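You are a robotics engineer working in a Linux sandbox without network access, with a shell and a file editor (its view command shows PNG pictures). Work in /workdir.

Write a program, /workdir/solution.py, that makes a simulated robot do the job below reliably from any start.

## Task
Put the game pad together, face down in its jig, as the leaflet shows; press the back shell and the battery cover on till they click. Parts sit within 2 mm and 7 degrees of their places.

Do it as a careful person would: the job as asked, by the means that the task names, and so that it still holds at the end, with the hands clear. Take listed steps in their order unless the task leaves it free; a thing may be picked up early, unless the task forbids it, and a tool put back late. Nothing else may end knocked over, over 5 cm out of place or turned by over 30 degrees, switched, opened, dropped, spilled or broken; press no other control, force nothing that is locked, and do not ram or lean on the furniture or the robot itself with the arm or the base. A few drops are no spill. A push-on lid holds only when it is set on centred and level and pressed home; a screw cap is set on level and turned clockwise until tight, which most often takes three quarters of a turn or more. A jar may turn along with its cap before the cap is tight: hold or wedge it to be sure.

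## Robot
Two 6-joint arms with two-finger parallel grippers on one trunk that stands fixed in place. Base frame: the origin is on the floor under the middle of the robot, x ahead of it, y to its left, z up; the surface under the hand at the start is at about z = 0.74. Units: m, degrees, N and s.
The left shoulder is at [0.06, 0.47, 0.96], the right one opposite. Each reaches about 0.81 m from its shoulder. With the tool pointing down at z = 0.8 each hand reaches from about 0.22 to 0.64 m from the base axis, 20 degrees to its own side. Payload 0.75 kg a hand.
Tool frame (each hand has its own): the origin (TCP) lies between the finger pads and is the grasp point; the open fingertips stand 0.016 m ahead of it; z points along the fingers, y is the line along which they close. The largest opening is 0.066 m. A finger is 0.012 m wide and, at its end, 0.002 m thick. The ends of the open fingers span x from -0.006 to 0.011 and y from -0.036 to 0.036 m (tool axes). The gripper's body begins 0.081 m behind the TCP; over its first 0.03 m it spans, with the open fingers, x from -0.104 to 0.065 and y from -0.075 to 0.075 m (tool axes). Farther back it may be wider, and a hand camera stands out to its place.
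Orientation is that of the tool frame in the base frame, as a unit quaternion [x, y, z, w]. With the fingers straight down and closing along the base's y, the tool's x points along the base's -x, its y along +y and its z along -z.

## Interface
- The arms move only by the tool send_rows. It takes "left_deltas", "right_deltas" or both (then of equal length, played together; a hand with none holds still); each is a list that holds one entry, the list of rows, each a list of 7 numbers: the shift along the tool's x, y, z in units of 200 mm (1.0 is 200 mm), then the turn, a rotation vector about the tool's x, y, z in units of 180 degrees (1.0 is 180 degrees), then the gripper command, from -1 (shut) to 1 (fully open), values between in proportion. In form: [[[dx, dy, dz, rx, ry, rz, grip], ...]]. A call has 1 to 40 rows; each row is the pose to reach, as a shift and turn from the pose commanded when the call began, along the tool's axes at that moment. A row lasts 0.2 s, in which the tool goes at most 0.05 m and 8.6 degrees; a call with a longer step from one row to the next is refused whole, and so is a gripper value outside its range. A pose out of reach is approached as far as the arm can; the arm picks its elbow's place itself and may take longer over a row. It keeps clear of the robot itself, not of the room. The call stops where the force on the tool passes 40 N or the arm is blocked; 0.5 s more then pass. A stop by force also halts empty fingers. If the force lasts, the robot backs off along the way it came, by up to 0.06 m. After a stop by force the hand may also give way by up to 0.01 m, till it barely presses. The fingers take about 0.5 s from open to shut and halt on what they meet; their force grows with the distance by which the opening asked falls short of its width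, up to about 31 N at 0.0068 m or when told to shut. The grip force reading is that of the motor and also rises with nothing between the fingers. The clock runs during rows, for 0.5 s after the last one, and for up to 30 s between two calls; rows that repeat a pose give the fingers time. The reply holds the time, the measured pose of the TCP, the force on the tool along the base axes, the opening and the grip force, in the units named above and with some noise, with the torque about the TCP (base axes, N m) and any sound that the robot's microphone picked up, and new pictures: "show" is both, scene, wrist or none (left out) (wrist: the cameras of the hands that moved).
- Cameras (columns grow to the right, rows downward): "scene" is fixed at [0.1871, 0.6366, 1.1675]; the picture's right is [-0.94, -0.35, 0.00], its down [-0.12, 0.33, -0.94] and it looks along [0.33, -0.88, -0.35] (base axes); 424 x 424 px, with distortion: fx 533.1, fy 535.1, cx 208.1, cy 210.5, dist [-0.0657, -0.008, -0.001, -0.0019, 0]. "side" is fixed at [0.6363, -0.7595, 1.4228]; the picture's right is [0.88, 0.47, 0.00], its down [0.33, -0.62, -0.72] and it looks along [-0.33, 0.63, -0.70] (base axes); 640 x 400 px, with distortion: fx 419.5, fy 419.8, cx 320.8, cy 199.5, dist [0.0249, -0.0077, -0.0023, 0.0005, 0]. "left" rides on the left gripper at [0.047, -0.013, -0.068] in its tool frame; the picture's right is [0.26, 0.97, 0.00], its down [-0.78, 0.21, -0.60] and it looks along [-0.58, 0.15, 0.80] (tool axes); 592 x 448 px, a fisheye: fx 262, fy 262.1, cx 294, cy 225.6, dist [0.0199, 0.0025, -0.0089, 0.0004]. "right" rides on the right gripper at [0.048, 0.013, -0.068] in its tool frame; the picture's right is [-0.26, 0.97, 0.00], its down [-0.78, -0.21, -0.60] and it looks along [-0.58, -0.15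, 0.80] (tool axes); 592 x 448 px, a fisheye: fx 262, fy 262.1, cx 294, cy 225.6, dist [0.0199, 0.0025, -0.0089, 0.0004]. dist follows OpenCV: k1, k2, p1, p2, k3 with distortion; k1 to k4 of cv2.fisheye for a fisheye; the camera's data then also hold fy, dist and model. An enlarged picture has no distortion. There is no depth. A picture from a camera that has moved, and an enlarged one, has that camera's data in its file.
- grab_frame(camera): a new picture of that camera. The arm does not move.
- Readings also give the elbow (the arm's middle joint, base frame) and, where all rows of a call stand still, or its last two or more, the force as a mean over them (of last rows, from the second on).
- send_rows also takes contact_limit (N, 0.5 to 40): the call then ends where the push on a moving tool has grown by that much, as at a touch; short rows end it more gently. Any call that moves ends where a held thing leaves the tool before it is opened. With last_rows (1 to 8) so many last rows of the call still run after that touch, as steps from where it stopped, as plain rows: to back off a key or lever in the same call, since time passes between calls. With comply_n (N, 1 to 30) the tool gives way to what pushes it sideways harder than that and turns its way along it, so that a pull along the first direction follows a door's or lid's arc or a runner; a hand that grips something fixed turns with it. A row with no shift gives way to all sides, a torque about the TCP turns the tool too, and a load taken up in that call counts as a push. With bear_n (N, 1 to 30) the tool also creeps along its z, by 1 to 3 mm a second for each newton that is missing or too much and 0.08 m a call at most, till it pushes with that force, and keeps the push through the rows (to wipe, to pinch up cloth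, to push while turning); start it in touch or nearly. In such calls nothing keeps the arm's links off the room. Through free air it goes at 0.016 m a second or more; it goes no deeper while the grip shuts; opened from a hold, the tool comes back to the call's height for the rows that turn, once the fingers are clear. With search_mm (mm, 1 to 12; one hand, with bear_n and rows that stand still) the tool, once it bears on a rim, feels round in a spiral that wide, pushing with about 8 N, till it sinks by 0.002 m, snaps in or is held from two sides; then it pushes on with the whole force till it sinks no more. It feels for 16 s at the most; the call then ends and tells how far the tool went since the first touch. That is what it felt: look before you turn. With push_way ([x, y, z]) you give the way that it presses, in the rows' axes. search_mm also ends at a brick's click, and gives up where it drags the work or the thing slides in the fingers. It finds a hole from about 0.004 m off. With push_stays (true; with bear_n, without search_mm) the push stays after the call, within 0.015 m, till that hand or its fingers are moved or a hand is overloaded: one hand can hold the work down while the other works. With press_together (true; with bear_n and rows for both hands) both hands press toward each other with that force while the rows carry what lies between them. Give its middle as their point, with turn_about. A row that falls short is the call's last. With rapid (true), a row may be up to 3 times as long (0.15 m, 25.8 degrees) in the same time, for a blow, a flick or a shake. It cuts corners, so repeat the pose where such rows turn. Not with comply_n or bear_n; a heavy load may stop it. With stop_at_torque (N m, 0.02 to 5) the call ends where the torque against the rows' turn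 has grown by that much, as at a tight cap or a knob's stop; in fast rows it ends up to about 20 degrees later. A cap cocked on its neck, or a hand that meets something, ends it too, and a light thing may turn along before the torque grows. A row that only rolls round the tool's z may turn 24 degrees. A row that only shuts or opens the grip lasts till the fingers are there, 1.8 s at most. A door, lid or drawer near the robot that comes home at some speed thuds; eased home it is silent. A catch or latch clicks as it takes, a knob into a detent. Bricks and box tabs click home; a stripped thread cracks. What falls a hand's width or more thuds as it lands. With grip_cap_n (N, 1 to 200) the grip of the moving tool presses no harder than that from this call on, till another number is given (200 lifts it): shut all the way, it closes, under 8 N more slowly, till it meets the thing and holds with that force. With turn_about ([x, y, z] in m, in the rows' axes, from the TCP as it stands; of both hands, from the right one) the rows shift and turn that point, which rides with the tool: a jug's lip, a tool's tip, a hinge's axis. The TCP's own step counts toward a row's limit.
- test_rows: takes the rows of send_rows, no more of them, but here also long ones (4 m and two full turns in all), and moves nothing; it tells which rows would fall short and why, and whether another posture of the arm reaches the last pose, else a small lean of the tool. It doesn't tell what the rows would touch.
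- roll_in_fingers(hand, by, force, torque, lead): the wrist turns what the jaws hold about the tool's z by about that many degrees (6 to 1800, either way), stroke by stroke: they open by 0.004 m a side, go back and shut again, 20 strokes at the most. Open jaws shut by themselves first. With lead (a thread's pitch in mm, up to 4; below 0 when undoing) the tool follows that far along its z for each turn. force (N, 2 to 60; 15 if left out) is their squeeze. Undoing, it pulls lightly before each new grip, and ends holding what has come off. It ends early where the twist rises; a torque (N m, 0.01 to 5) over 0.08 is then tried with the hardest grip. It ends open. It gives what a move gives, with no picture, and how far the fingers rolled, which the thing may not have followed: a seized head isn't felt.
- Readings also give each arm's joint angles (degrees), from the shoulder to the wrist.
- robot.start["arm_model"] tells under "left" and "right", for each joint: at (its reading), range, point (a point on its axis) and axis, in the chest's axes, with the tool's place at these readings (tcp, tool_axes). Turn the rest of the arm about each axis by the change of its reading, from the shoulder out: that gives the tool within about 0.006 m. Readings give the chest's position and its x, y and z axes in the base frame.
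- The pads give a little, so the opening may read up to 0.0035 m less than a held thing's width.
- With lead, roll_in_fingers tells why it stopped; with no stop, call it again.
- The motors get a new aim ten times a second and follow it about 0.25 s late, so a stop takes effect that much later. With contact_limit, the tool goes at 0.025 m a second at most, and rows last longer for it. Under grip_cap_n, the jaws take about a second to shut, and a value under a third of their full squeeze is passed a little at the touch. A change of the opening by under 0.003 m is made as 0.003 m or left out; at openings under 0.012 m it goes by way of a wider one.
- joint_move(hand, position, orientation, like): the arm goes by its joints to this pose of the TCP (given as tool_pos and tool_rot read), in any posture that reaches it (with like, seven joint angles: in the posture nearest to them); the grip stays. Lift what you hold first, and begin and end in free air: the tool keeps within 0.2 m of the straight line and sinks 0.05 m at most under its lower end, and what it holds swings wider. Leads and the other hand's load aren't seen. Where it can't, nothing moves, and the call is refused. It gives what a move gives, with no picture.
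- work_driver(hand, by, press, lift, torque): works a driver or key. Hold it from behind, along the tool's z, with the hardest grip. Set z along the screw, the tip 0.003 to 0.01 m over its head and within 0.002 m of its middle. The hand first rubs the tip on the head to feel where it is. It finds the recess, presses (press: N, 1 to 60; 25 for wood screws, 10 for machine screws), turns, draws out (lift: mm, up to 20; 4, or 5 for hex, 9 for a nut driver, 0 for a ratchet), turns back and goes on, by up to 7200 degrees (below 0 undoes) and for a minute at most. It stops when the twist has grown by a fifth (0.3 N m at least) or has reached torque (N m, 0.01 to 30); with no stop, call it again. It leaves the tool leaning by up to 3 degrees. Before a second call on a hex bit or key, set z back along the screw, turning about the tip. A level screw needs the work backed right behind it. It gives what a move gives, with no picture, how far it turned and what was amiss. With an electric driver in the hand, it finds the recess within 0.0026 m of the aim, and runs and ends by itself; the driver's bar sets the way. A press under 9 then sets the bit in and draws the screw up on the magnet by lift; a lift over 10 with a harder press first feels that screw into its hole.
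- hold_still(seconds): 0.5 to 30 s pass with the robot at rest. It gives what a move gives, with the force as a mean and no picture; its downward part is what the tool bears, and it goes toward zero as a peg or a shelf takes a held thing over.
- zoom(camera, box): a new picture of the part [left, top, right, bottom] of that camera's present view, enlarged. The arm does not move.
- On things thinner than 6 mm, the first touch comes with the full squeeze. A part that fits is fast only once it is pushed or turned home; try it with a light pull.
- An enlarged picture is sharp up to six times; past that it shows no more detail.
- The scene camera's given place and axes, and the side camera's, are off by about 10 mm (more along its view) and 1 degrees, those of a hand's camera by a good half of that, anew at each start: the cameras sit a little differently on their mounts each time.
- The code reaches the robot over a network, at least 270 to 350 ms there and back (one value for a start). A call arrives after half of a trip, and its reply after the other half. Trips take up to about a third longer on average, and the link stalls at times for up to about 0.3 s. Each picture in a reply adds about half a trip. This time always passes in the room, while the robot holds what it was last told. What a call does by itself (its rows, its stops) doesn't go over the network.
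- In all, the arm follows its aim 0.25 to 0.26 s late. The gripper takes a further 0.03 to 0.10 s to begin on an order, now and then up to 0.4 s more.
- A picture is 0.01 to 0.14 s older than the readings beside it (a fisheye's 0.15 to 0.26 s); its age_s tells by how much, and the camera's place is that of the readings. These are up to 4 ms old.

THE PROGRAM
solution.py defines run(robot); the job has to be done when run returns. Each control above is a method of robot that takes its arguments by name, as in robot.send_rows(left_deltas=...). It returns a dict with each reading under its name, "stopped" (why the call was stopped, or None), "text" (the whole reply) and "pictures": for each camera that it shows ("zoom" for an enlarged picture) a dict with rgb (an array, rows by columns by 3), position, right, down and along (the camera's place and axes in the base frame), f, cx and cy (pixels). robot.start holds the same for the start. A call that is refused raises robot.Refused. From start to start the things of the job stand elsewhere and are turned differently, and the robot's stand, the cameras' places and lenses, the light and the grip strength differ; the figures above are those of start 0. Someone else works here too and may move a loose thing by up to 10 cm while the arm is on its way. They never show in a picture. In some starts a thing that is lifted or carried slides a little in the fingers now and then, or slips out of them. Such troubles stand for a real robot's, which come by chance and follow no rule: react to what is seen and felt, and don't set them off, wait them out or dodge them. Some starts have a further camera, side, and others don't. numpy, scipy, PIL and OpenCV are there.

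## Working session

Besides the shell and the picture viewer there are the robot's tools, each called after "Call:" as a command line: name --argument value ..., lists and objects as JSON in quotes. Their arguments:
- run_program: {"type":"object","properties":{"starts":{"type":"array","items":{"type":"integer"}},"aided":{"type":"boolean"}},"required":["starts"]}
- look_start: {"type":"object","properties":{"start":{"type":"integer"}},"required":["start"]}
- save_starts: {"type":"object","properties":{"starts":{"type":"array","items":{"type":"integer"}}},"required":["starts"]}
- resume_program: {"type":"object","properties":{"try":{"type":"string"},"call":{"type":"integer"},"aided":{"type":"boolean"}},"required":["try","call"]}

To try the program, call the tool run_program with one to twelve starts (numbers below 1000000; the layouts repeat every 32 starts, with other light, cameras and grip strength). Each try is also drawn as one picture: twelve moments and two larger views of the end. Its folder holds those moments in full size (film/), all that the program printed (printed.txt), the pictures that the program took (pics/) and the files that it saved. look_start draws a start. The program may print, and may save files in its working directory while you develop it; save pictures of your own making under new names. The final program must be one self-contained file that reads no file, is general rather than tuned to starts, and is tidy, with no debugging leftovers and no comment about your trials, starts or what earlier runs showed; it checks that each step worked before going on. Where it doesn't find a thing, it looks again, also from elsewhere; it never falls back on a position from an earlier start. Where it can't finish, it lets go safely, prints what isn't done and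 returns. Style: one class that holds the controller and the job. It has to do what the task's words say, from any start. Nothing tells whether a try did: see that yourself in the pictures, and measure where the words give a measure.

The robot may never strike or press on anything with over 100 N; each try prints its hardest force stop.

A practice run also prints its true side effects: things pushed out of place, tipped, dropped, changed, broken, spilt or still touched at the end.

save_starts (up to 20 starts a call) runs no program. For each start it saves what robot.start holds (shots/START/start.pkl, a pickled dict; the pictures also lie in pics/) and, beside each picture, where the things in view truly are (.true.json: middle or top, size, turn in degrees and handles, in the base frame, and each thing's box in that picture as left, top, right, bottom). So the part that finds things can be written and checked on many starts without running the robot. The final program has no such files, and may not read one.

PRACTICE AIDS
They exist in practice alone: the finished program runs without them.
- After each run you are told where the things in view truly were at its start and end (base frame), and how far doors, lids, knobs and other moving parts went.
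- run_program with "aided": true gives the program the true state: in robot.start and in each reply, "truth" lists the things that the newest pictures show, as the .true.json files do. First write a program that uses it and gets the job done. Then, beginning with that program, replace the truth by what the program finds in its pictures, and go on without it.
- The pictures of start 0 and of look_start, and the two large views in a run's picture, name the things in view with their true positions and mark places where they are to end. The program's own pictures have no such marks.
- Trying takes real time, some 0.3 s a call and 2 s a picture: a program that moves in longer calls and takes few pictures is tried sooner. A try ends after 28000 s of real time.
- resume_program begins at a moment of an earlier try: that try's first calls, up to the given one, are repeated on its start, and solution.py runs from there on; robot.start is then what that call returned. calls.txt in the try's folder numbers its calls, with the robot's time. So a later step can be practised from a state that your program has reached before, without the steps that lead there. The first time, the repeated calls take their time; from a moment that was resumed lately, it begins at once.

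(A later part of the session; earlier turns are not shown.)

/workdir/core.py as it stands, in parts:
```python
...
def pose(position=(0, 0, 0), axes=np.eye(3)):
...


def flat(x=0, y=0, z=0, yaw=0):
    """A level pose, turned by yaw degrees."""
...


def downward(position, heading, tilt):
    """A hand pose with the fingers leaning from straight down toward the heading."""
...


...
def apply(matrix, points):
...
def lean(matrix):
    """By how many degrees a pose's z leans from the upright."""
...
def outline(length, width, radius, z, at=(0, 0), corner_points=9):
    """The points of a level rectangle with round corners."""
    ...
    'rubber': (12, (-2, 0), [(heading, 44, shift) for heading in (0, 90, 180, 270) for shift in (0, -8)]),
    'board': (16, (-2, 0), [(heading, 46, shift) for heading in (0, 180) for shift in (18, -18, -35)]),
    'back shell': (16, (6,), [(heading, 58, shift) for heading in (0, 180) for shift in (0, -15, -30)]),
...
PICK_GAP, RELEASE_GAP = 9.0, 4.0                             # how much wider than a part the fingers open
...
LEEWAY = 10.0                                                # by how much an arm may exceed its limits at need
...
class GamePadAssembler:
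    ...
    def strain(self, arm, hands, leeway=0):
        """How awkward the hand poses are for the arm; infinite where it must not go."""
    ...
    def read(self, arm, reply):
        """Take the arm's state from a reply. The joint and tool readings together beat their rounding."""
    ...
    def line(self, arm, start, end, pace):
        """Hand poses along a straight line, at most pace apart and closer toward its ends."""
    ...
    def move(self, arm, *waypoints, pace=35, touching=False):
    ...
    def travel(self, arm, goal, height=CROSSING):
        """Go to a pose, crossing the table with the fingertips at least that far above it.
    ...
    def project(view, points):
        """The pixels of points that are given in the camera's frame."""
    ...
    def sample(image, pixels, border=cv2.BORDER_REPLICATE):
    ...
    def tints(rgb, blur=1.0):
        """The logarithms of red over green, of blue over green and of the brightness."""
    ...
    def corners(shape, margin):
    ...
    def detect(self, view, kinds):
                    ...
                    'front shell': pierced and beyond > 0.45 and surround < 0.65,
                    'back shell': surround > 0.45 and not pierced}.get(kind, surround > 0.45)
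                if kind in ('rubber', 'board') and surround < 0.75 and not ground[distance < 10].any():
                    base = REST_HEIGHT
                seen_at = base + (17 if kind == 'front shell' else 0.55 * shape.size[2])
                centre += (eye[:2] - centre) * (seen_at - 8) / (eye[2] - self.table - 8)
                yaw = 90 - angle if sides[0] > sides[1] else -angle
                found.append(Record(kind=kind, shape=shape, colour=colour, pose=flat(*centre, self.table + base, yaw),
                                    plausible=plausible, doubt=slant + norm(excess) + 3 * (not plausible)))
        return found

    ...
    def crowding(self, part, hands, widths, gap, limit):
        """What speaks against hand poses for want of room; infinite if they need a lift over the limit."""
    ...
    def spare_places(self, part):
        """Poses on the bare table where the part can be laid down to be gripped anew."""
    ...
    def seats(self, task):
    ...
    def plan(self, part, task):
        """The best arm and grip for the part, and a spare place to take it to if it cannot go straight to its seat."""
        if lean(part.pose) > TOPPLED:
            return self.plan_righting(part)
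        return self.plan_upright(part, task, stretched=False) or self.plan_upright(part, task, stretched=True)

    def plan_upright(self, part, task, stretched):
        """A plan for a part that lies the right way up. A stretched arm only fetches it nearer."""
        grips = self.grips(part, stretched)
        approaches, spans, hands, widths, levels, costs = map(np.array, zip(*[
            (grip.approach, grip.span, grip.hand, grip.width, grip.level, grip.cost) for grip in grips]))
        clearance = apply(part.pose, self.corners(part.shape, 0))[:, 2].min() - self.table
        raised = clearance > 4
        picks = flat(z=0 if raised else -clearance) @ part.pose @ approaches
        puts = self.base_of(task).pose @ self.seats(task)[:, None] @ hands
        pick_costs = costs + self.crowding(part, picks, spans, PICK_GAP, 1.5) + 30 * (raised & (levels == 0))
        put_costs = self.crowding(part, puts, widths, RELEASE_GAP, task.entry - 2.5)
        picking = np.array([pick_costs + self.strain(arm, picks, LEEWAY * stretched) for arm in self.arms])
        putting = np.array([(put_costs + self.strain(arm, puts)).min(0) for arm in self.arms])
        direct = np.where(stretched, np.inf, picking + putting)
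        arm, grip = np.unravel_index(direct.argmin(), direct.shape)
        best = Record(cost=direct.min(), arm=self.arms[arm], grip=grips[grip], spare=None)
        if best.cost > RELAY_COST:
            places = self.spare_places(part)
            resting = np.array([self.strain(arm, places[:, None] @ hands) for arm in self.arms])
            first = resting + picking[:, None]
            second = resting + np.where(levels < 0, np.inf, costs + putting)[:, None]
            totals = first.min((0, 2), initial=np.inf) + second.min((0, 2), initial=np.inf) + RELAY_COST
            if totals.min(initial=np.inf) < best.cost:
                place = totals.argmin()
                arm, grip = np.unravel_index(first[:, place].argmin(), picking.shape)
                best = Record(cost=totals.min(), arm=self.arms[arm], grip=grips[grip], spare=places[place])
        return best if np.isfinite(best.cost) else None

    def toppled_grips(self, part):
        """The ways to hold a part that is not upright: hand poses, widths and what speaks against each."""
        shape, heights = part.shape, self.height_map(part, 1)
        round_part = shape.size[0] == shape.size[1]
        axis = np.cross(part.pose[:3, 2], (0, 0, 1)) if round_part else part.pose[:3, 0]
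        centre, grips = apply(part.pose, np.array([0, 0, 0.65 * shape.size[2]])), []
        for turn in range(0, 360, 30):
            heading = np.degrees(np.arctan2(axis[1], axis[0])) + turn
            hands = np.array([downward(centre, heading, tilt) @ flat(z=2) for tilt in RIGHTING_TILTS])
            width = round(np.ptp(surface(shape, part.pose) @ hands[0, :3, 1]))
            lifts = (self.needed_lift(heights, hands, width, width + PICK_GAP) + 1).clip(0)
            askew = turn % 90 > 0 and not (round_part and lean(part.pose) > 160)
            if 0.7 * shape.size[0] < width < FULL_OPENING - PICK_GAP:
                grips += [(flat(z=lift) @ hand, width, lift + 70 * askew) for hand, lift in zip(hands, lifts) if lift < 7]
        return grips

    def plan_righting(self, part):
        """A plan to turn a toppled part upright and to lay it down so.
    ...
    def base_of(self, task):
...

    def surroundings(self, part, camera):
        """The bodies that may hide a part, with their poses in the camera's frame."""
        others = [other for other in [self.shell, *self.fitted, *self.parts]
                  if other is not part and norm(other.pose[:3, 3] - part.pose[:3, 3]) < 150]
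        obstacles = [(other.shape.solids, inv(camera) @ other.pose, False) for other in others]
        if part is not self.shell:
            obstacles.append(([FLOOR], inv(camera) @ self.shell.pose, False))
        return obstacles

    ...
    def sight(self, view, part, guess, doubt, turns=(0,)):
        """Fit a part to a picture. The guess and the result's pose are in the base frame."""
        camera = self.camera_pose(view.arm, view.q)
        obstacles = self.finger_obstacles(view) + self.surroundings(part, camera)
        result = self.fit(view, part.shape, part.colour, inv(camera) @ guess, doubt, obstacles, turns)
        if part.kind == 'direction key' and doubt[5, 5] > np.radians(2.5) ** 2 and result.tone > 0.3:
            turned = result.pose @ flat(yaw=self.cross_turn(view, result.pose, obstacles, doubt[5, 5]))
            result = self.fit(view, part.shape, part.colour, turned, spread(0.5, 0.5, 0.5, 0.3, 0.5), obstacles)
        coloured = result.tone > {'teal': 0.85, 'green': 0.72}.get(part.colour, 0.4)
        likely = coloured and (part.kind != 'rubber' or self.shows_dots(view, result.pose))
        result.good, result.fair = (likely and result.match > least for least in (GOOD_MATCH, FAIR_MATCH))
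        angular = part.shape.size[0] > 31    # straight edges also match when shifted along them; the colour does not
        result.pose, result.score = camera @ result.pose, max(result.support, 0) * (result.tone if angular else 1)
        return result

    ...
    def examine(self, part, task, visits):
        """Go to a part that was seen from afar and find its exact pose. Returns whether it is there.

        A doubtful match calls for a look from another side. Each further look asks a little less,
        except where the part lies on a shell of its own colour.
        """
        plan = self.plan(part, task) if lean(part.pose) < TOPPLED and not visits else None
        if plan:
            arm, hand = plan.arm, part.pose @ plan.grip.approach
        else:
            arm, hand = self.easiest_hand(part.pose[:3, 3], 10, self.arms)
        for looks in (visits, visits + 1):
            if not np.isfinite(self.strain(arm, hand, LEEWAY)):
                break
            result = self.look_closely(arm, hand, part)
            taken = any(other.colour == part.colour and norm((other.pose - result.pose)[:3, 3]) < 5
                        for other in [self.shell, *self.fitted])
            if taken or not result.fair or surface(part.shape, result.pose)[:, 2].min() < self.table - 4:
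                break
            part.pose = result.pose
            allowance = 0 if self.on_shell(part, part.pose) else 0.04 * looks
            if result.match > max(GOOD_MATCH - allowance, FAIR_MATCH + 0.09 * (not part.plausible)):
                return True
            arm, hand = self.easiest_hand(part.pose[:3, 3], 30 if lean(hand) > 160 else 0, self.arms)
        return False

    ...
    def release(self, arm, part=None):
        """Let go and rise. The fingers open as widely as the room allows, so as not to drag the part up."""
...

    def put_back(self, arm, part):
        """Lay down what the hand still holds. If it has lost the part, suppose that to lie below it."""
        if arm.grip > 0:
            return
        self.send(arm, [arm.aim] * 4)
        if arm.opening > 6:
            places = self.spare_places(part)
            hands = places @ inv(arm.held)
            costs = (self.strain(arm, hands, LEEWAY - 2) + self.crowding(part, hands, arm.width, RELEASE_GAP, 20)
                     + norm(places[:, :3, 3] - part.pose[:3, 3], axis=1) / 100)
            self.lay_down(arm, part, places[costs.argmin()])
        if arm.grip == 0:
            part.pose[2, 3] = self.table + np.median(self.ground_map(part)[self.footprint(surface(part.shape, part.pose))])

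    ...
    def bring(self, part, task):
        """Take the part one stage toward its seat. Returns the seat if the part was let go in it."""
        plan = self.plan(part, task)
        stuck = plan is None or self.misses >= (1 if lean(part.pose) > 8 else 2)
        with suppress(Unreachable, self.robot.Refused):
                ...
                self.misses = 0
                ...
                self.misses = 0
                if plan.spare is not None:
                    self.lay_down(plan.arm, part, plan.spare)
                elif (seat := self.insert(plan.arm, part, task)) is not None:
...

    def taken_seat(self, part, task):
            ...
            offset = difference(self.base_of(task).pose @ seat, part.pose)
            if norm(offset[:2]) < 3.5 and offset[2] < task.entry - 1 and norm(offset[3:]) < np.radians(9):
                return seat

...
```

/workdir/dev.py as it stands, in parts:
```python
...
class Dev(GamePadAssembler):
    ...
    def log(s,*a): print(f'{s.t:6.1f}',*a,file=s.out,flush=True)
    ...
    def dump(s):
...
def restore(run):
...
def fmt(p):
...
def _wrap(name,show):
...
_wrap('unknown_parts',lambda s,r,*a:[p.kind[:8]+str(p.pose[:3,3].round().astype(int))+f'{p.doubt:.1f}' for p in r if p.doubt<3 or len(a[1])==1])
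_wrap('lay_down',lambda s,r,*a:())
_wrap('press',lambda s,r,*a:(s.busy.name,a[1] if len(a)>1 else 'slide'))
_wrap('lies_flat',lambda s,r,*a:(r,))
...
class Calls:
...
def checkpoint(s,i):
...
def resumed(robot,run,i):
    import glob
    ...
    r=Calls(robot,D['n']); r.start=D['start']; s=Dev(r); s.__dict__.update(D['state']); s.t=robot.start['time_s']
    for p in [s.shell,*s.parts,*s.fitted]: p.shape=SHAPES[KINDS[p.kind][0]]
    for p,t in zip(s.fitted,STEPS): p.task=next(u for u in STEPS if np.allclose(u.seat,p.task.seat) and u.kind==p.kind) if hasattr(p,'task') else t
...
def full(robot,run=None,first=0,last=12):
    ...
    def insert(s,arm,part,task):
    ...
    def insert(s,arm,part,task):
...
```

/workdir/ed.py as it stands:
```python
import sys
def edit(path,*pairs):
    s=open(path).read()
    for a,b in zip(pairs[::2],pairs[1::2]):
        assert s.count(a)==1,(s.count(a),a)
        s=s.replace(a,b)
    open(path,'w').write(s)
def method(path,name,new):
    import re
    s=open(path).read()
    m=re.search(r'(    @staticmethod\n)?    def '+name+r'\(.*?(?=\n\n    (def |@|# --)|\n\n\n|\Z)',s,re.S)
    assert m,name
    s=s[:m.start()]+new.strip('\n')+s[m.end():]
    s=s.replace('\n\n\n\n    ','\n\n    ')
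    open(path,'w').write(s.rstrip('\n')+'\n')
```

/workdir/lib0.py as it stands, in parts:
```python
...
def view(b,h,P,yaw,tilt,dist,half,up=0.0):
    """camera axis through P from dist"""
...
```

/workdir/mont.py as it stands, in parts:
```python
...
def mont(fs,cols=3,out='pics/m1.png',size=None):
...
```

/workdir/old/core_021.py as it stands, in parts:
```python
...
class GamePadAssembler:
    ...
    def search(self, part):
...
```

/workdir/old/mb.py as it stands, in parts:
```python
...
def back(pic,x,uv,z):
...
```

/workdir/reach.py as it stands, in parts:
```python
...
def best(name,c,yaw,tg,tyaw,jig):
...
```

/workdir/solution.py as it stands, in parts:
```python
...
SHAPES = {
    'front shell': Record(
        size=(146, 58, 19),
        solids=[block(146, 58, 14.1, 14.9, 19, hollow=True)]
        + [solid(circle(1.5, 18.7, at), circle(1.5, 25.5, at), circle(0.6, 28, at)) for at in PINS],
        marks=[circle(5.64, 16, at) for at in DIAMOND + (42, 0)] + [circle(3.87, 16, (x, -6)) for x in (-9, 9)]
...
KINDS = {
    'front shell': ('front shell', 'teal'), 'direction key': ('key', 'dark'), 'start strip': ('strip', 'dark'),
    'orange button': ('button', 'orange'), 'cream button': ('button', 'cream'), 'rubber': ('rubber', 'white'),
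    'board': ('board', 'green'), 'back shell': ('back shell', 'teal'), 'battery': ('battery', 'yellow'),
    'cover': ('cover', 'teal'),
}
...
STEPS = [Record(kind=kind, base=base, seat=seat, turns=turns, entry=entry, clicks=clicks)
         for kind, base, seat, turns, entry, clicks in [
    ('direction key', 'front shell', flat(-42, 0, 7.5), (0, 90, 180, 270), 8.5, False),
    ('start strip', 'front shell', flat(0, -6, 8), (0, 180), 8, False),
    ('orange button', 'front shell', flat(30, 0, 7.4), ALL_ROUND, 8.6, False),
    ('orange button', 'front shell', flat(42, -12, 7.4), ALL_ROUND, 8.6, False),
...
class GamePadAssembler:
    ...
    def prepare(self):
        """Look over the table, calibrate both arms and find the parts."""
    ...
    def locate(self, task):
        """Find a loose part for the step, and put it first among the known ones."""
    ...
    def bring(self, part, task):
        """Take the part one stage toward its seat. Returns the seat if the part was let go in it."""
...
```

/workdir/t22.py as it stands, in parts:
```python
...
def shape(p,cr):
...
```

```bash
cd /workdir && cat > st2.py <<'EOF'
import glob,re,collections
cnt=collections.Counter(); 
for f in sorted(glob.glob('runs/*/log.txt')):
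    n=int(f.split('/')[1][:3])
    if n<40: continue
    plan=None; first=False; grip=None
    L=open(f).read().split('\n')
    for i,l in enumerate(L):
        if ' PLAN ' in l and 'none' not in l: plan=l
        if ' SET_GRIP 0 ' in l and plan:
            kind=re.search(r'PLAN (.*?) \[',plan).group(1); first=True; cnt[kind,'picks']+=1; grip=l
        if ' HELD ' in l and grip:
            ok='HELD True' in l
            if not ok:
                cnt[kind,'lost first' if first else 'lost later']+=1
                if kind in('board','rubber'): print(f.split('/')[1],'first' if first else 'later',plan[:110],'|',grip[8:40],'|',l[8:26])
                grip=None
            first=False
for k in sorted(cnt): print(k,cnt[k])
EOF
python st2.py
```

```text
041_start166 first  602.7 PLAN rubber [518.7 249.9 754.4 y1.9 t0.1] left STRETCH skew10 c42.1 w47 l-2 tilt25 rch589 off [ 6. -0.] | ET_GRIP 0 -> 43.6 9.1 | ELD False 43.6 chg
041_start167 first  576.3 PLAN rubber [374.3 188.3 753.7 y177.1 t0.1] left STRETCH skew10 c34.2 w47 l-2 tilt40 rch375 off [ 1. -5 | ET_GRIP 0 -> 43.7 9.8 | ELD False 43.5 chg
045_start193 later  556.0 PLAN rubber [525.6 173.0 753.6 y6.5 t0.1] left STRETCH skew0 c71.9 w44 l-2 tilt10 rch589 off [ -0. -18. | ET_GRIP 0 -> 43.6 11.6 | ELD False 0.0 chg 
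045_start196 later  568.7 PLAN rubber [463.1 143.2 754.0 y1.5 t0.4] left STRETCH skew0 c37.4 w44 l-2 tilt25 rch588 off [-0. -8.]  | ET_GRIP 0 -> 43.7 9.7 | ELD False 8.0 chg 
045_start196 first  646.0 PLAN rubber [444.8 106.5 745.1 y-29.4 t0.1] left c8.5 w44 l-2 tilt25 off [-5.  0.]  | ET_GRIP 0 -> 0.0 0.1 | ELD False 0.0 chg 
045_start196 first  694.8 PLAN rubber [444.7 104.5 745.3 y-29.1 t0.1] left c8.4 w44 l-2 tilt25 off [-5.  0.]  | ET_GRIP 0 -> 0.0 26.0 | ELD False 0.0 chg 
045_start202 first  890.0 PLAN board [330.9 -21.3 740.7 y0.3 t0.1] right c9.9 w46 l0 tilt5 off [17. -0.]  | ET_GRIP 0 -> 44.699999999999996  | ELD False 0.0 chg 
045_start204 first  537.2 PLAN rubber [394.4 185.1 754.8 y148.2 t0.1] left STRETCH skew20 c72.1 w44 l-2 tilt40 rch443 off [-0. -2 | ET_GRIP 0 -> 43.7 10.1 | ELD False 43.7 chg
045_start206 first  564.8 PLAN rubber [493.4 295.9 754.7 y0.2 t0.1] left STRETCH skew20 c72.5 w44 l-2 tilt40 rch436 off [0. 2.] s | ET_GRIP 0 -> 43.6 11.7 | ELD False 7.7 chg 
045_start206 first  605.7 PLAN rubber [488.6 286.4 755.0 y163.0 t1.6] left STRETCH skew10 c34.7 w44 l-2 tilt40 rch475 off [-0. -5 | ET_GRIP 0 -> 43.6 10.4 | ELD False 43.6 chg
045_start207 later  850.9 PLAN board [329.4 -1.5 739.6 y-0.3 t0.1] right c8.3 w46 l0 tilt10 off [19.  0.]  | ET_GRIP 0 -> 45.0 16.3 | ELD False 0.0 chg 
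045_start209 first  571.7 PLAN rubber [502.7 81.5 754.1 y-8.3 t0.2] left STRETCH skew10 c45.4 w44 l-2 tilt0 rch594 off [-0. -8.]  | ET_GRIP 0 -> 45.400000000000006  | ELD False 45.4 chg
058_start370 later  597.1 PLAN board [471.8 77.5 754.7 y-117.5 t0.2] right c7.2 w46 l-2 tilt35 off [15. -0.]  | ET_GRIP 0 -> 45.400000000000006  | ELD False 0.0 chg 
058_start370 first  643.2 PLAN board [485.7 38.5 749.7 y-115.0 t20.1] right c41.5 w46 l0 tilt35 off [32. -0.]  | ET_GRIP 0 -> 0.0 21.3 | ELD False 0.0 chg 
058_start370 first  688.2 PLAN board [485.7 38.6 749.5 y-115.1 t20.1] right c41.7 w46 l0 tilt35 off [32. -0.]  | ET_GRIP 0 -> 0.0 10.7 | ELD False 0.0 chg 
058_start370 first  724.8 PLAN board [485.5 37.8 749.2 y-117.4 t20.5] right c41.5 w46 l0 tilt35 off [32. -0.]  | ET_GRIP 0 -> 0.0 0.1 | ELD False 0.0 chg 
058_start370 first  759.5 PLAN board [485.4 37.5 749.6 y-117.3 t20.4] right c41.1 w46 l0 tilt35 off [32. -0.]  | ET_GRIP 0 -> 0.0 13.4 | ELD False 0.0 chg 
058_start370 first  794.2 PLAN board [485.6 36.7 749.3 y-118.4 t20.2] right c41.1 w46 l0 tilt35 off [32. -0.]  | ET_GRIP 0 -> 0.0 11.2 | ELD False 0.0 chg 
058_start370 first  828.6 PLAN board [485.9 36.0 749.3 y-119.1 t20.2] right c41.0 w46 l0 tilt35 off [15. -0.]  | ET_GRIP 0 -> 0.0 23.0 | ELD False 0.0 chg 
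058_start370 first  889.0 PLAN board [484.4 36.3 749.7 y-120.8 t20.6] right c40.3 w46 l0 tilt35 off [15. -0.]  | ET_GRIP 0 -> 0.0 13.7 | ELD False 0.0 chg 
058_start370 first  925.6 PLAN board [482.6 35.8 750.4 y-124.2 t21.3] right c39.2 w46 l0 tilt35 off [15. -0.]  | ET_GRIP 0 -> 0.0 8.9 | ELD False 0.0 chg 
059_start370 later  596.5 PLAN board [471.7 77.3 754.8 y-117.6 t0.2] right c7.1 w46 l-2 tilt35 off [15. -0.]  | ET_GRIP 0 -> 45.400000000000006  | ELD False 0.0 chg 
061_start397 first  163.9 PLAN board [604.0 203.1 755.5 y-89.8 t0.1] left c14.4 w46 l-2 tilt40 off [-31.   0.]  | ET_GRIP 0 -> 0.0 14.5 | ELD False 0.0 chg 
062_start416 first  569.5 PLAN rubber [465.3 -9.1 744.4 y-51.4 t7.1] right c44.4 w44 l0 tilt20 off [-0. -3.] spare [330.0 0.0 741 | ET_GRIP 0 -> 46.800000000000004  | ELD False 0.0 chg 
062_start416 first  818.8 PLAN board [531.1 -56.8 745.6 y-78.3 t5.1] left c30.6 w46 l-2 tilt40 off [-31.   0.] spare [310.0 -120. | ET_GRIP 0 -> 0.0 5.7 | ELD False 0.0 chg 
062_start421 later 2900.7 PLAN rubber [368.6 -79.9 741.3 y45.0 t0.1] right c4.5 w44 l0 tilt20 off [-6.  0.]  | ET_GRIP 0 -> 43.3 11.5 | ELD False 43.3 chg
062_start428 later  498.2 PLAN rubber [393.7 186.1 754.7 y-31.9 t0.0] left c13.5 w44 l-2 tilt10 off [1. 0.] spare [310.0 0.0 740. | ET_GRIP 0 -> 43.4 10.0 | ELD False 0.0 chg 
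062_start431 first  846.4 PLAN board [310.5 -120.6 744.9 y90.9 t0.3] right c7.9 w46 l0 tilt0 off [18.  0.]  | ET_GRIP 0 -> 0.0 20.0 | ELD False 0.0 chg 
063_start449 first  970.6 PLAN board [494.4 -56.0 740.6 y-88.9 t0.2] right c13.0 w46 l0 tilt30 off [15. -0.]  | ET_GRIP 0 -> 0.0 18.0 | ELD False 0.0 chg 
063_start454 first  705.8 PLAN rubber [489.3 104.1 744.9 y118.7 t7.3] left c46.3 w44 l0 tilt25 off [ 3. -0.] spare [350.0 -40.0 7 | ET_GRIP 0 -> 46.4 9.1 | ELD False 0.8 chg 
063_start454 first  735.5 PLAN rubber [494.3 102.5 745.1 y111.3 t7.8] left c45.2 w44 l0 tilt15 off [ 4. -0.] spare [330.0 -40.0 7 | ET_GRIP 0 -> 43.4 10.1 | ELD False 43.4 chg
063_start454 first 1016.3 PLAN rubber [495.7 67.7 761.0 y-178.9 t35.0] left c5.2 w50 lNone tilt15 off [0. 1.] spare [369.5 60.8 7 | ET_GRIP 0 -> 22.4 9.4 | ELD False 5.2 chg 
063_start454 first 1380.2 PLAN rubber [505.6 56.7 759.8 y141.9 t39.1] left c56.5 w46 lNone tilt43 off [2. 3.] spare [344.0 178.4  | ET_GRIP 0 -> 19.599999999999998  | ELD False 2.2 chg 
063_start454 first 1425.4 PLAN rubber [504.8 68.5 758.5 y109.9 t39.8] left c12.7 w50 lNone tilt50 off [-0. -1.] spare [368.8 -20. | ET_GRIP 0 -> 43.6 10.1 | ELD False 43.6 chg
078_start524 first 1242.0 PLAN board [426.2 121.6 754.4 y-121.8 t0.1] right c7.0 w46 l-2 tilt40 off [14. -0.]  | ET_GRIP 0 -> 9.2 13.8 | ELD False 0.6 chg 
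078_start533 later  507.4 PLAN rubber [370.2 -20.4 740.8 y-90.2 t0.1] right c3.5 w44 l0 tilt10 off [-1.  0.]  | ET_GRIP 0 -> 43.3 10.3 | ELD False 4.6 chg 
078_start59 later  524.9 PLAN rubber [432.1 206.0 755.5 y-22.0 t0.1] left c18.3 w44 l-2 tilt10 off [1. 0.] spare [350.0 100.0 74 | ET_GRIP 0 -> 43.5 9.9 | ELD False 0.0 chg 
086_start600 later  549.3 PLAN rubber [533.2 158.1 755.9 y2.0 t0.1] left c17.4 w44 l-2 tilt15 off [2. 0.] spare [350.0 60.0 741.7 | ET_GRIP 0 -> 43.4 10.0 | ELD False 4.6 chg 
086_start618 later  626.0 PLAN board [577.5 131.2 753.1 y-88.0 t0.1] left c17.3 w46 l-2 tilt40 off [-31.   0.]  | ET_GRIP 0 -> 45.1 14.7 | ELD False 0.4 chg 
086_start618 first  660.2 PLAN board [555.0 97.4 750.5 y-90.7 t15.7] left c18.7 w46 l-2 tilt20 off [-16.   0.] spare [310.0 -40.0 | ET_GRIP 0 -> 12.7 15.3 | ELD False 12.9 chg
('back shell', 'lost first') 2
('back shell', 'lost later') 1
('back shell', 'picks') 158
('battery', 'lost first') 2
('battery', 'picks') 155
('board', 'lost first') 15
('board', 'lost later') 4
('board', 'picks') 223
('cover', 'lost first') 6
('cover', 'lost later') 4
('cover', 'picks') 172
('cream button', 'lost later') 2
('cream button', 'picks') 257
('direction key', 'picks') 143
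('orange button', 'lost first') 1
('orange button', 'lost later') 1
('orange button', 'picks') 280
('rubber', 'lost first') 14
('rubber', 'lost later') 7
('rubber', 'picks') 438
('start strip', 'lost first') 13
('start strip', 'lost later') 1
('start strip', 'picks') 184
```

```bash
cd /workdir && cat > t72.py <<'EOF'
from dev import *
from mont import mont
import glob
ims=[]
for run in ['086_start600','086_start618','086_start603','086_start615']:
    if not glob.glob(f'runs/{run}*/dump.pkl'): continue
    s,D=restore(run)
    V={v.n:v for v in D.views}; seen=set()
    for f in D.fits:
        if f.name=='board' and f.r.match>0.85 and f.n not in seen and len(seen)<3:
            seen.add(f.n); v=V[f.n]
            P=f.r.pose
            if abs(P[2,3]-750)<40 and P[0,3]>200: P=inv(f.camera)@P
            g=np.moveaxis(np.mgrid[-70:70:0.25,-25:25:0.25],0,2); g=np.dstack([g,np.full(g.shape[:2],1.5)])
            im=s.sample(v.rgb,s.project(v,apply(P,g))).astype(np.uint8).transpose(1,0,2)[::-1].copy()
            for x in range(-60,61,10): cv2.line(im,((x+70)*4,0),((x+70)*4,8 if x else 20),(255,0,255),1)
            for y in range(-20,21,10): cv2.line(im,(0,(25-y)*4),(8 if y else 20,(25-y)*4),(255,0,255),1)
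            ims.append(im)
mont(ims[:10],2)
EOF
python t72.py; ls runs | grep ^086
```

```text
086_start600
086_start601
086_start602
086_start604
086_start605
086_start607
086_start609
086_start610
086_start612
086_start614
086_start616
086_start618
```

View /workdir/pics/m1.png

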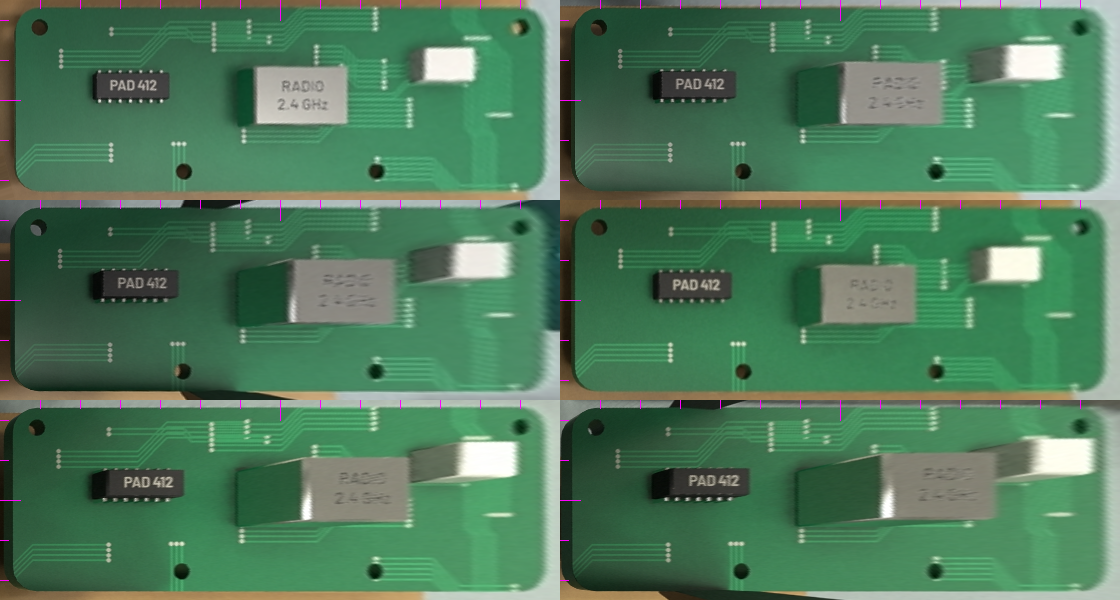

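```bash
cd /workdir && cat > t73.py <<'EOF'
from dev import *
import glob,json
def can(s,view,placed):
    spots=np.array([outline(12,6,0,7,corner_points=1),outline(36,32,0,1.5,corner_points=1)])
    a,b=s.sample(s.tints(view.rgb)[...,0],s.project(view,apply(placed,spots)))
    return np.median(a)-np.median(b),np.median(a)-view.arm.white[0],np.median(b)-view.arm.white[0]
out=[]
for f_ in sorted(glob.glob('runs/08[06]*/dump.pkl')+glob.glob('runs/078*/dump.pkl')):
    run=f_.split('/')[1]
    try: s,D=restore(run)
    except Exception as e: print(run,e); continue
    V={v.n:v for v in D.views}; best={}
    for f in D.fits:
        if f.name=='board' and f.r.match>0.8 and f.r.tone>0.72 and V[f.n].opening>60:
            if f.n not in best or f.r.support>best[f.n].r.support: best[f.n]=f
    for n,f in best.items():
        P=f.r.pose
        if abs(P[2,3]-750)<40 and P[0,3]>200: P=inv(f.camera)@P
        out.append((*can(s,V[n],P),run,n))
out.sort(); print(len(out))
for o in out[:6]+out[-2:]: print(np.round(o[:3],2),o[3:])
print('can abs min',min(o[1] for o in out),'green max',max(o[2] for o in out))
EOF
python t73.py
python - <<'EOF'
import cv2,numpy as np
for n,box in [(320,(340,260,400,330)),(341,(300,170,380,260))]:
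    im=cv2.imread(f'/workdir/runs/087_start662/pics/{n}_zoom.png')[...,::-1].astype(float); L=np.log(cv2.GaussianBlur(im,(0,0),1)+4)
    r=(L[...,0]-L[...,1])[box[1]:box[3],box[0]:box[2]]; print(n,im.shape,np.percentile(r,[1,50,99]).round(2))
EOF
```

```text
175
[ 0.49  0.07 -0.42] ('078_start94', 96)
[ 0.51  0.07 -0.43] ('078_start62', 96)
[ 0.54  0.05 -0.49] ('078_start530', 94)
[ 0.56  0.08 -0.48] ('080_start606', 88)
[ 0.59  0.07 -0.52] ('086_start600', 107)
[ 0.59  0.06 -0.53] ('078_start528', 107)
[ 0.91  0.07 -0.84] ('078_start524', 322)
[ 0.92  0.07 -0.85] ('080_start608', 84)
can abs min 0.04536715 green max -0.42374325
320 (592, 592, 3) [-0.81 -0.71 -0.52]
341 (592, 592, 3) [-0.79 -0.72 -0.65]
```

```bash
cd /workdir && cp core.py old/core_087.py && cat > e12.py <<'EOF'
from ed import edit
edit('core.py',
"""    'board': (16, (-2, 0),""", """    'board': (16, (-3.5, 0),""",
"""                                    plausible=plausible, doubt=slant + norm(excess) + 3 * (not plausible)))""",
"""                                    upside_down=False, plausible=plausible,
                                    doubt=slant + norm(excess) + 3 * (not plausible)))""",
"""            return self.plan_righting(part)
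        return self.plan_upright(part, task, stretched=False) or self.plan_upright(part, task, stretched=True)
""",
"""            return self.plan_righting(part)
        if part.upside_down:
            return self.plan_turning(part)
        return self.plan_upright(part, task, stretched=False) or self.plan_upright(part, task, stretched=True)

    def picking_costs(self, part, grips, leeway):
        \"\"\"What speaks against each arm taking the part with each of the grips.\"\"\"
        approaches, spans, levels, costs = map(np.array, zip(*[
            (grip.approach, grip.span, grip.level, grip.cost) for grip in grips]))
        clearance = apply(part.pose, self.corners(part.shape, 0))[:, 2].min() - self.table
        raised = clearance > 4
        picks = flat(z=0 if raised else -clearance) @ part.pose @ approaches
        costs = costs + self.crowding(part, picks, spans, PICK_GAP, 1.5) + 30 * (raised & (levels == 0))
        return np.array([costs + self.strain(arm, picks, leeway) for arm in self.arms])
""",
"""        approaches, spans, hands, widths, levels, costs = map(np.array, zip(*[
            (grip.approach, grip.span, grip.hand, grip.width, grip.level, grip.cost) for grip in grips]))
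        clearance = apply(part.pose, self.corners(part.shape, 0))[:, 2].min() - self.table
        raised = clearance > 4
        picks = flat(z=0 if raised else -clearance) @ part.pose @ approaches
        puts = self.base_of(task).pose @ self.seats(task)[:, None] @ hands
        pick_costs = costs + self.crowding(part, picks, spans, PICK_GAP, 1.5) + 30 * (raised & (levels == 0))
        put_costs = self.crowding(part, puts, widths, RELEASE_GAP, task.entry - 2.5)
        picking = np.array([pick_costs + self.strain(arm, picks, LEEWAY * stretched) for arm in self.arms])
""",
"""        hands, widths, levels, costs = map(np.array, zip(*[
            (grip.hand, grip.width, grip.level, grip.cost) for grip in grips]))
        puts = self.base_of(task).pose @ self.seats(task)[:, None] @ hands
        put_costs = self.crowding(part, puts, widths, RELEASE_GAP, task.entry - 2.5)
        picking = self.picking_costs(part, grips, LEEWAY * stretched)
""",
"""    def toppled_grips(self, part):""",
"""    def plan_turning(self, part):
        \"\"\"A plan to take the upturned board by one end, with the fingers leaning far toward its other end.\"\"\"
        grips = [grip for grip in self.grips(part, stretched=True) if abs(grip.hand[0, 3]) > 30]
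        costs = self.picking_costs(part, grips, LEEWAY) + [max(0, lean(grip.hand) - 140) for grip in grips]
        arm, grip = np.unravel_index(costs.argmin(), costs.shape)
        if np.isfinite(costs.min()):
            return Record(cost=costs.min(), arm=self.arms[arm], grip=grips[grip], spare=None)

    def toppled_grips(self, part):""",
"""    def surroundings(self, part, camera):""",
"""    def shows_can(self, view, placed):
        \"\"\"Whether the board has its grey metal can up.\"\"\"
        spots = np.array([outline(12, 6, 0, 7, corner_points=1), outline(36, 32, 0, 1.5, corner_points=1)])
        can, around = self.sample(self.tints(view.rgb)[..., 0], self.project(view, apply(placed, spots)))
        return np.median(can) - np.median(around) > 0.25

    def surroundings(self, part, camera):""",
"""        angular = part.shape.size[0] > 31    # straight""",
"""        result.upside_down = part.kind == 'board' and not self.shows_can(view, result.pose)
        angular = part.shape.size[0] > 31    # straight""",
"""            part.pose = result.pose
            allowance =""",
"""            part.pose, part.upside_down = result.pose, result.upside_down
            allowance =""",
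"""    def put_back(self, arm, part):""",
"""    def turn_over(self, arm, part):
        \"\"\"Swing the held board down and past the upright, stand its free end on the table and lay it back.

        The board pivots between the fingers as it is laid back.
        \"\"\"
        grip, free_end = inv(arm.held), part.shape.size[0] / 2
        lever, slopes = free_end + abs(grip[0, 3]), np.linspace(75, 3, 13)
        tilts = np.interp(slopes, (10, 55), (-10, slopes[0] - lean(grip)))
        arc = np.array([downward((lever * np.cos(slope) - free_end, 0, lever * np.sin(slope)), 0, tilt)
                        for slope, tilt in zip(np.radians(slopes), tilts)])
        places = self.spare_places(part)
        hands = places[:, None] @ arc
        costs = (self.strain(arm, hands) + self.crowding(part, hands, arm.width, RELEASE_GAP, 0)).max(1)
        if np.isfinite(costs.min(initial=np.inf)):
            best = np.argmin(costs + norm(places[:, :3, 3] - part.pose[:3, 3], axis=1) / 200)
            self.travel(arm, flat(z=15) @ hands[best, 0], lever + 40)
            self.move(arm, *hands[best], pace=12, touching=True)
            part.pose, part.upside_down = places[best], False
            self.release(arm, part)

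    def put_back(self, arm, part):""",
"""                if plan.spare is not None:
                    self.lay_down""",
"""                if part.upside_down:
                    self.turn_over(plan.arm, part)
                elif plan.spare is not None:
                    self.lay_down""",
"""            if norm(offset[:2]) < 3.5 and offset[2] < task.entry - 1 and norm(offset[3:]) < np.radians(9):
                return seat""",
"""            if norm(offset[:2]) < 3.5 and offset[2] < task.entry - 1 and norm(offset[3:]) < np.radians(9):
                return None if part.upside_down else seat""")
EOF
python e12.py && awk 'length>125' core.py; sed -n 120,140p dev.py; grep -h "PLAN board" runs/086*/log.txt | cut -c1-150 | awk 'NR%2==0'; grep -H "===== 8" runs/086*/log.txt
```

```text
LEAF=False
def leaflet(s):
    arm=s.arms[1]; c=s.shell.pose[:3,3]
    s.travel(arm,downward(c+(30,-20,190),0,45),130)
    P=c+np.array([(x,y,z) for y in (-220,180) for x,z in ((185,0),(300,230))])
    v=s.photograph(arm,P); cv2.imwrite('leaf.jpg',v.lens['rgb'][...,::-1])
    P=c+np.array([(x,y,z) for y in (-220,-20) for x,z in ((185,0),(250,130))])
    v=s.photograph(arm,P); cv2.imwrite('leaf2.jpg',v.lens['rgb'][...,::-1])
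    P=c+np.array([(x,y,z) for y in (-20,180) for x,z in ((185,0),(250,130))])
    v=s.photograph(arm,P); cv2.imwrite('leaf3.jpg',v.lens['rgb'][...,::-1])

def sabotage(plan):
    """plan: {step index: (share of the way, tilt change, height)}; drops the part once on its way to the seat."""
    done=set()
    def insert(s,arm,part,task):
        i=len(s.fitted)
        if i in plan and i not in done:
            done.add(i); where,tilt,height=plan[i]
            h=s.hand_pose(arm); seat=s.best_seat(arm,part,task)
            g=s.base_of(task).pose@seat@inv(arm.held)
 757.1 PLAN board [595.5 121.6 756.3 y-88.1 t0.1] left c26.6 w46 l-2 tilt35 off [-15.   0.] spare [390.0 -60.0 741.7 y-90.0 t0.0]
 797.9 PLAN board [389.8 -60.4 741.5 y-90.2 t0.1] right c6.7 w46 l0 tilt25 off [15. -0.] 
 608.0 PLAN board [525.5 252.7 755.6 y-100.3 t0.1] left c5.6 w46 l-2 tilt30 off [-15.   0.] 
 639.1 PLAN board [572.0 129.0 752.7 y-89.2 t0.1] left c16.1 w46 l-2 tilt40 off [-31.   0.] 
 631.6 PLAN board [551.6 210.1 755.3 y-90.0 t0.1] left c5.8 w46 l-2 tilt30 off [-15.   0.] 
 641.3 PLAN board [549.5 256.2 756.2 y-98.6 t0.1] left c4.0 w46 l-2 tilt20 off [-16.   0.] 
 595.0 PLAN board [516.0 177.9 754.9 y-95.2 t0.2] left c5.6 w46 l-2 tilt30 off [-15.   0.] 
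 635.2 PLAN board [591.5 142.4 753.9 y-83.4 t0.1] left c27.3 w46 l-2 tilt35 off [-15.   0.] spare [430.0 0.0 740.9 y-90.0 t0.0]
 672.1 PLAN board [431.2 0.3 740.5 y-89.9 t0.1] right c11.7 w46 l0 tilt35 off [15. -0.] 
 659.7 PLAN board [528.9 190.4 753.6 y-82.9 t0.2] left c8.6 w46 l-2 tilt40 off [-14.   0.] 
 665.1 PLAN board [521.4 184.7 752.4 y-88.2 t0.0] left c8.6 w46 l-2 tilt40 off [-14.   0.] 
 645.2 PLAN board [580.6 213.7 755.6 y-88.3 t0.1] left c6.4 w46 l-2 tilt35 off [-15.   0.] 
 624.6 PLAN board [611.6 211.6 755.4 y-92.8 t0.1] left c17.3 w46 l-2 tilt40 off [-31.   0.] 
 626.0 PLAN board [577.5 131.2 753.1 y-88.0 t0.1] left c17.3 w46 l-2 tilt40 off [-31.   0.] 
 654.3 PLAN board [552.7 97.3 751.6 y-90.0 t0.0] left c16.8 w46 l-2 tilt40 off [-31.   0.] 
 704.8 PLAN board [430.0 140.0 740.1 y-75.0 t0.0] left c18.3 w46 l0 tilt10 off [-17.   0.] spare [310.0 -40.0 740.1 y-90.0 t0.0]
 733.0 PLAN board [310.0 -40.0 740.1 y-90.0 t0.0] right c5.2 w46 l0 tilt15 off [16. -0.] 
runs/086_start600/log.txt: 741.9 ===== 8 board call 302
runs/086_start601/log.txt: 594.5 ===== 8 board call 236
runs/086_start602/log.txt: 623.4 ===== 8 board call 245
runs/086_start604/log.txt: 625.1 ===== 8 board call 243
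runs/086_start605/log.txt: 629.2 ===== 8 board call 270
runs/086_start607/log.txt: 588.5 ===== 8 board call 239
runs/086_start609/log.txt: 621.7 ===== 8 board call 262
runs/086_start610/log.txt: 644.6 ===== 8 board call 267
runs/086_start612/log.txt: 650.0 ===== 8 board call 252
runs/086_start614/log.txt: 638.9 ===== 8 board call 248
runs/086_start616/log.txt: 609.4 ===== 8 board call 250
runs/086_start618/log.txt: 610.6 ===== 8 board call 258
```

```bash
cd /workdir && cat > flip.py <<'EOF'
import sys
sys.path.insert(0,'/workdir')
from dev import *
def run(robot):
    s=Dev(Calls(robot)); task=STEPS[8]
    try:
        s.prepare(); checkpoint(s,0); out=[]
        for k in range(6):
            part=s.locate(task); out.append('D' if part.upside_down else 'U'); s.log('SIDE',out[-1],fmt(part.pose))
            if k==5: break
            part.upside_down=True
            s.bring(part,task); s.log('AFTER',part.upside_down,fmt(part.pose))
            out.append('-' if part.upside_down else '>')
        print(''.join(out),s.t)
    except RuntimeError as e: print('FAILED',e,s.t,out)
    finally: s.dump()
EOF
python - <<'EOF'
s=open('/workdir/dev.py').read()
if 'turn_over' not in s:
    s=s.replace("_wrap('lay_down',lambda s,r,*a:())","_wrap('lay_down',lambda s,r,*a:())\n_wrap('turn_over',lambda s,r,arm,p:(p.upside_down,fmt(p.pose)))")
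    s=s.replace("    for p in [s.shell,*s.parts,*s.fitted]: p.shape=SHAPES[KINDS[p.kind][0]]","    for p in [s.shell,*s.parts,*s.fitted]: p.shape=SHAPES[KINDS[p.kind][0]]; p.upside_down=getattr(p,'upside_down',False)")
    open('/workdir/dev.py','w').write(s)
EOF
cp flip.py solution.py
```

```text
(no output)
```

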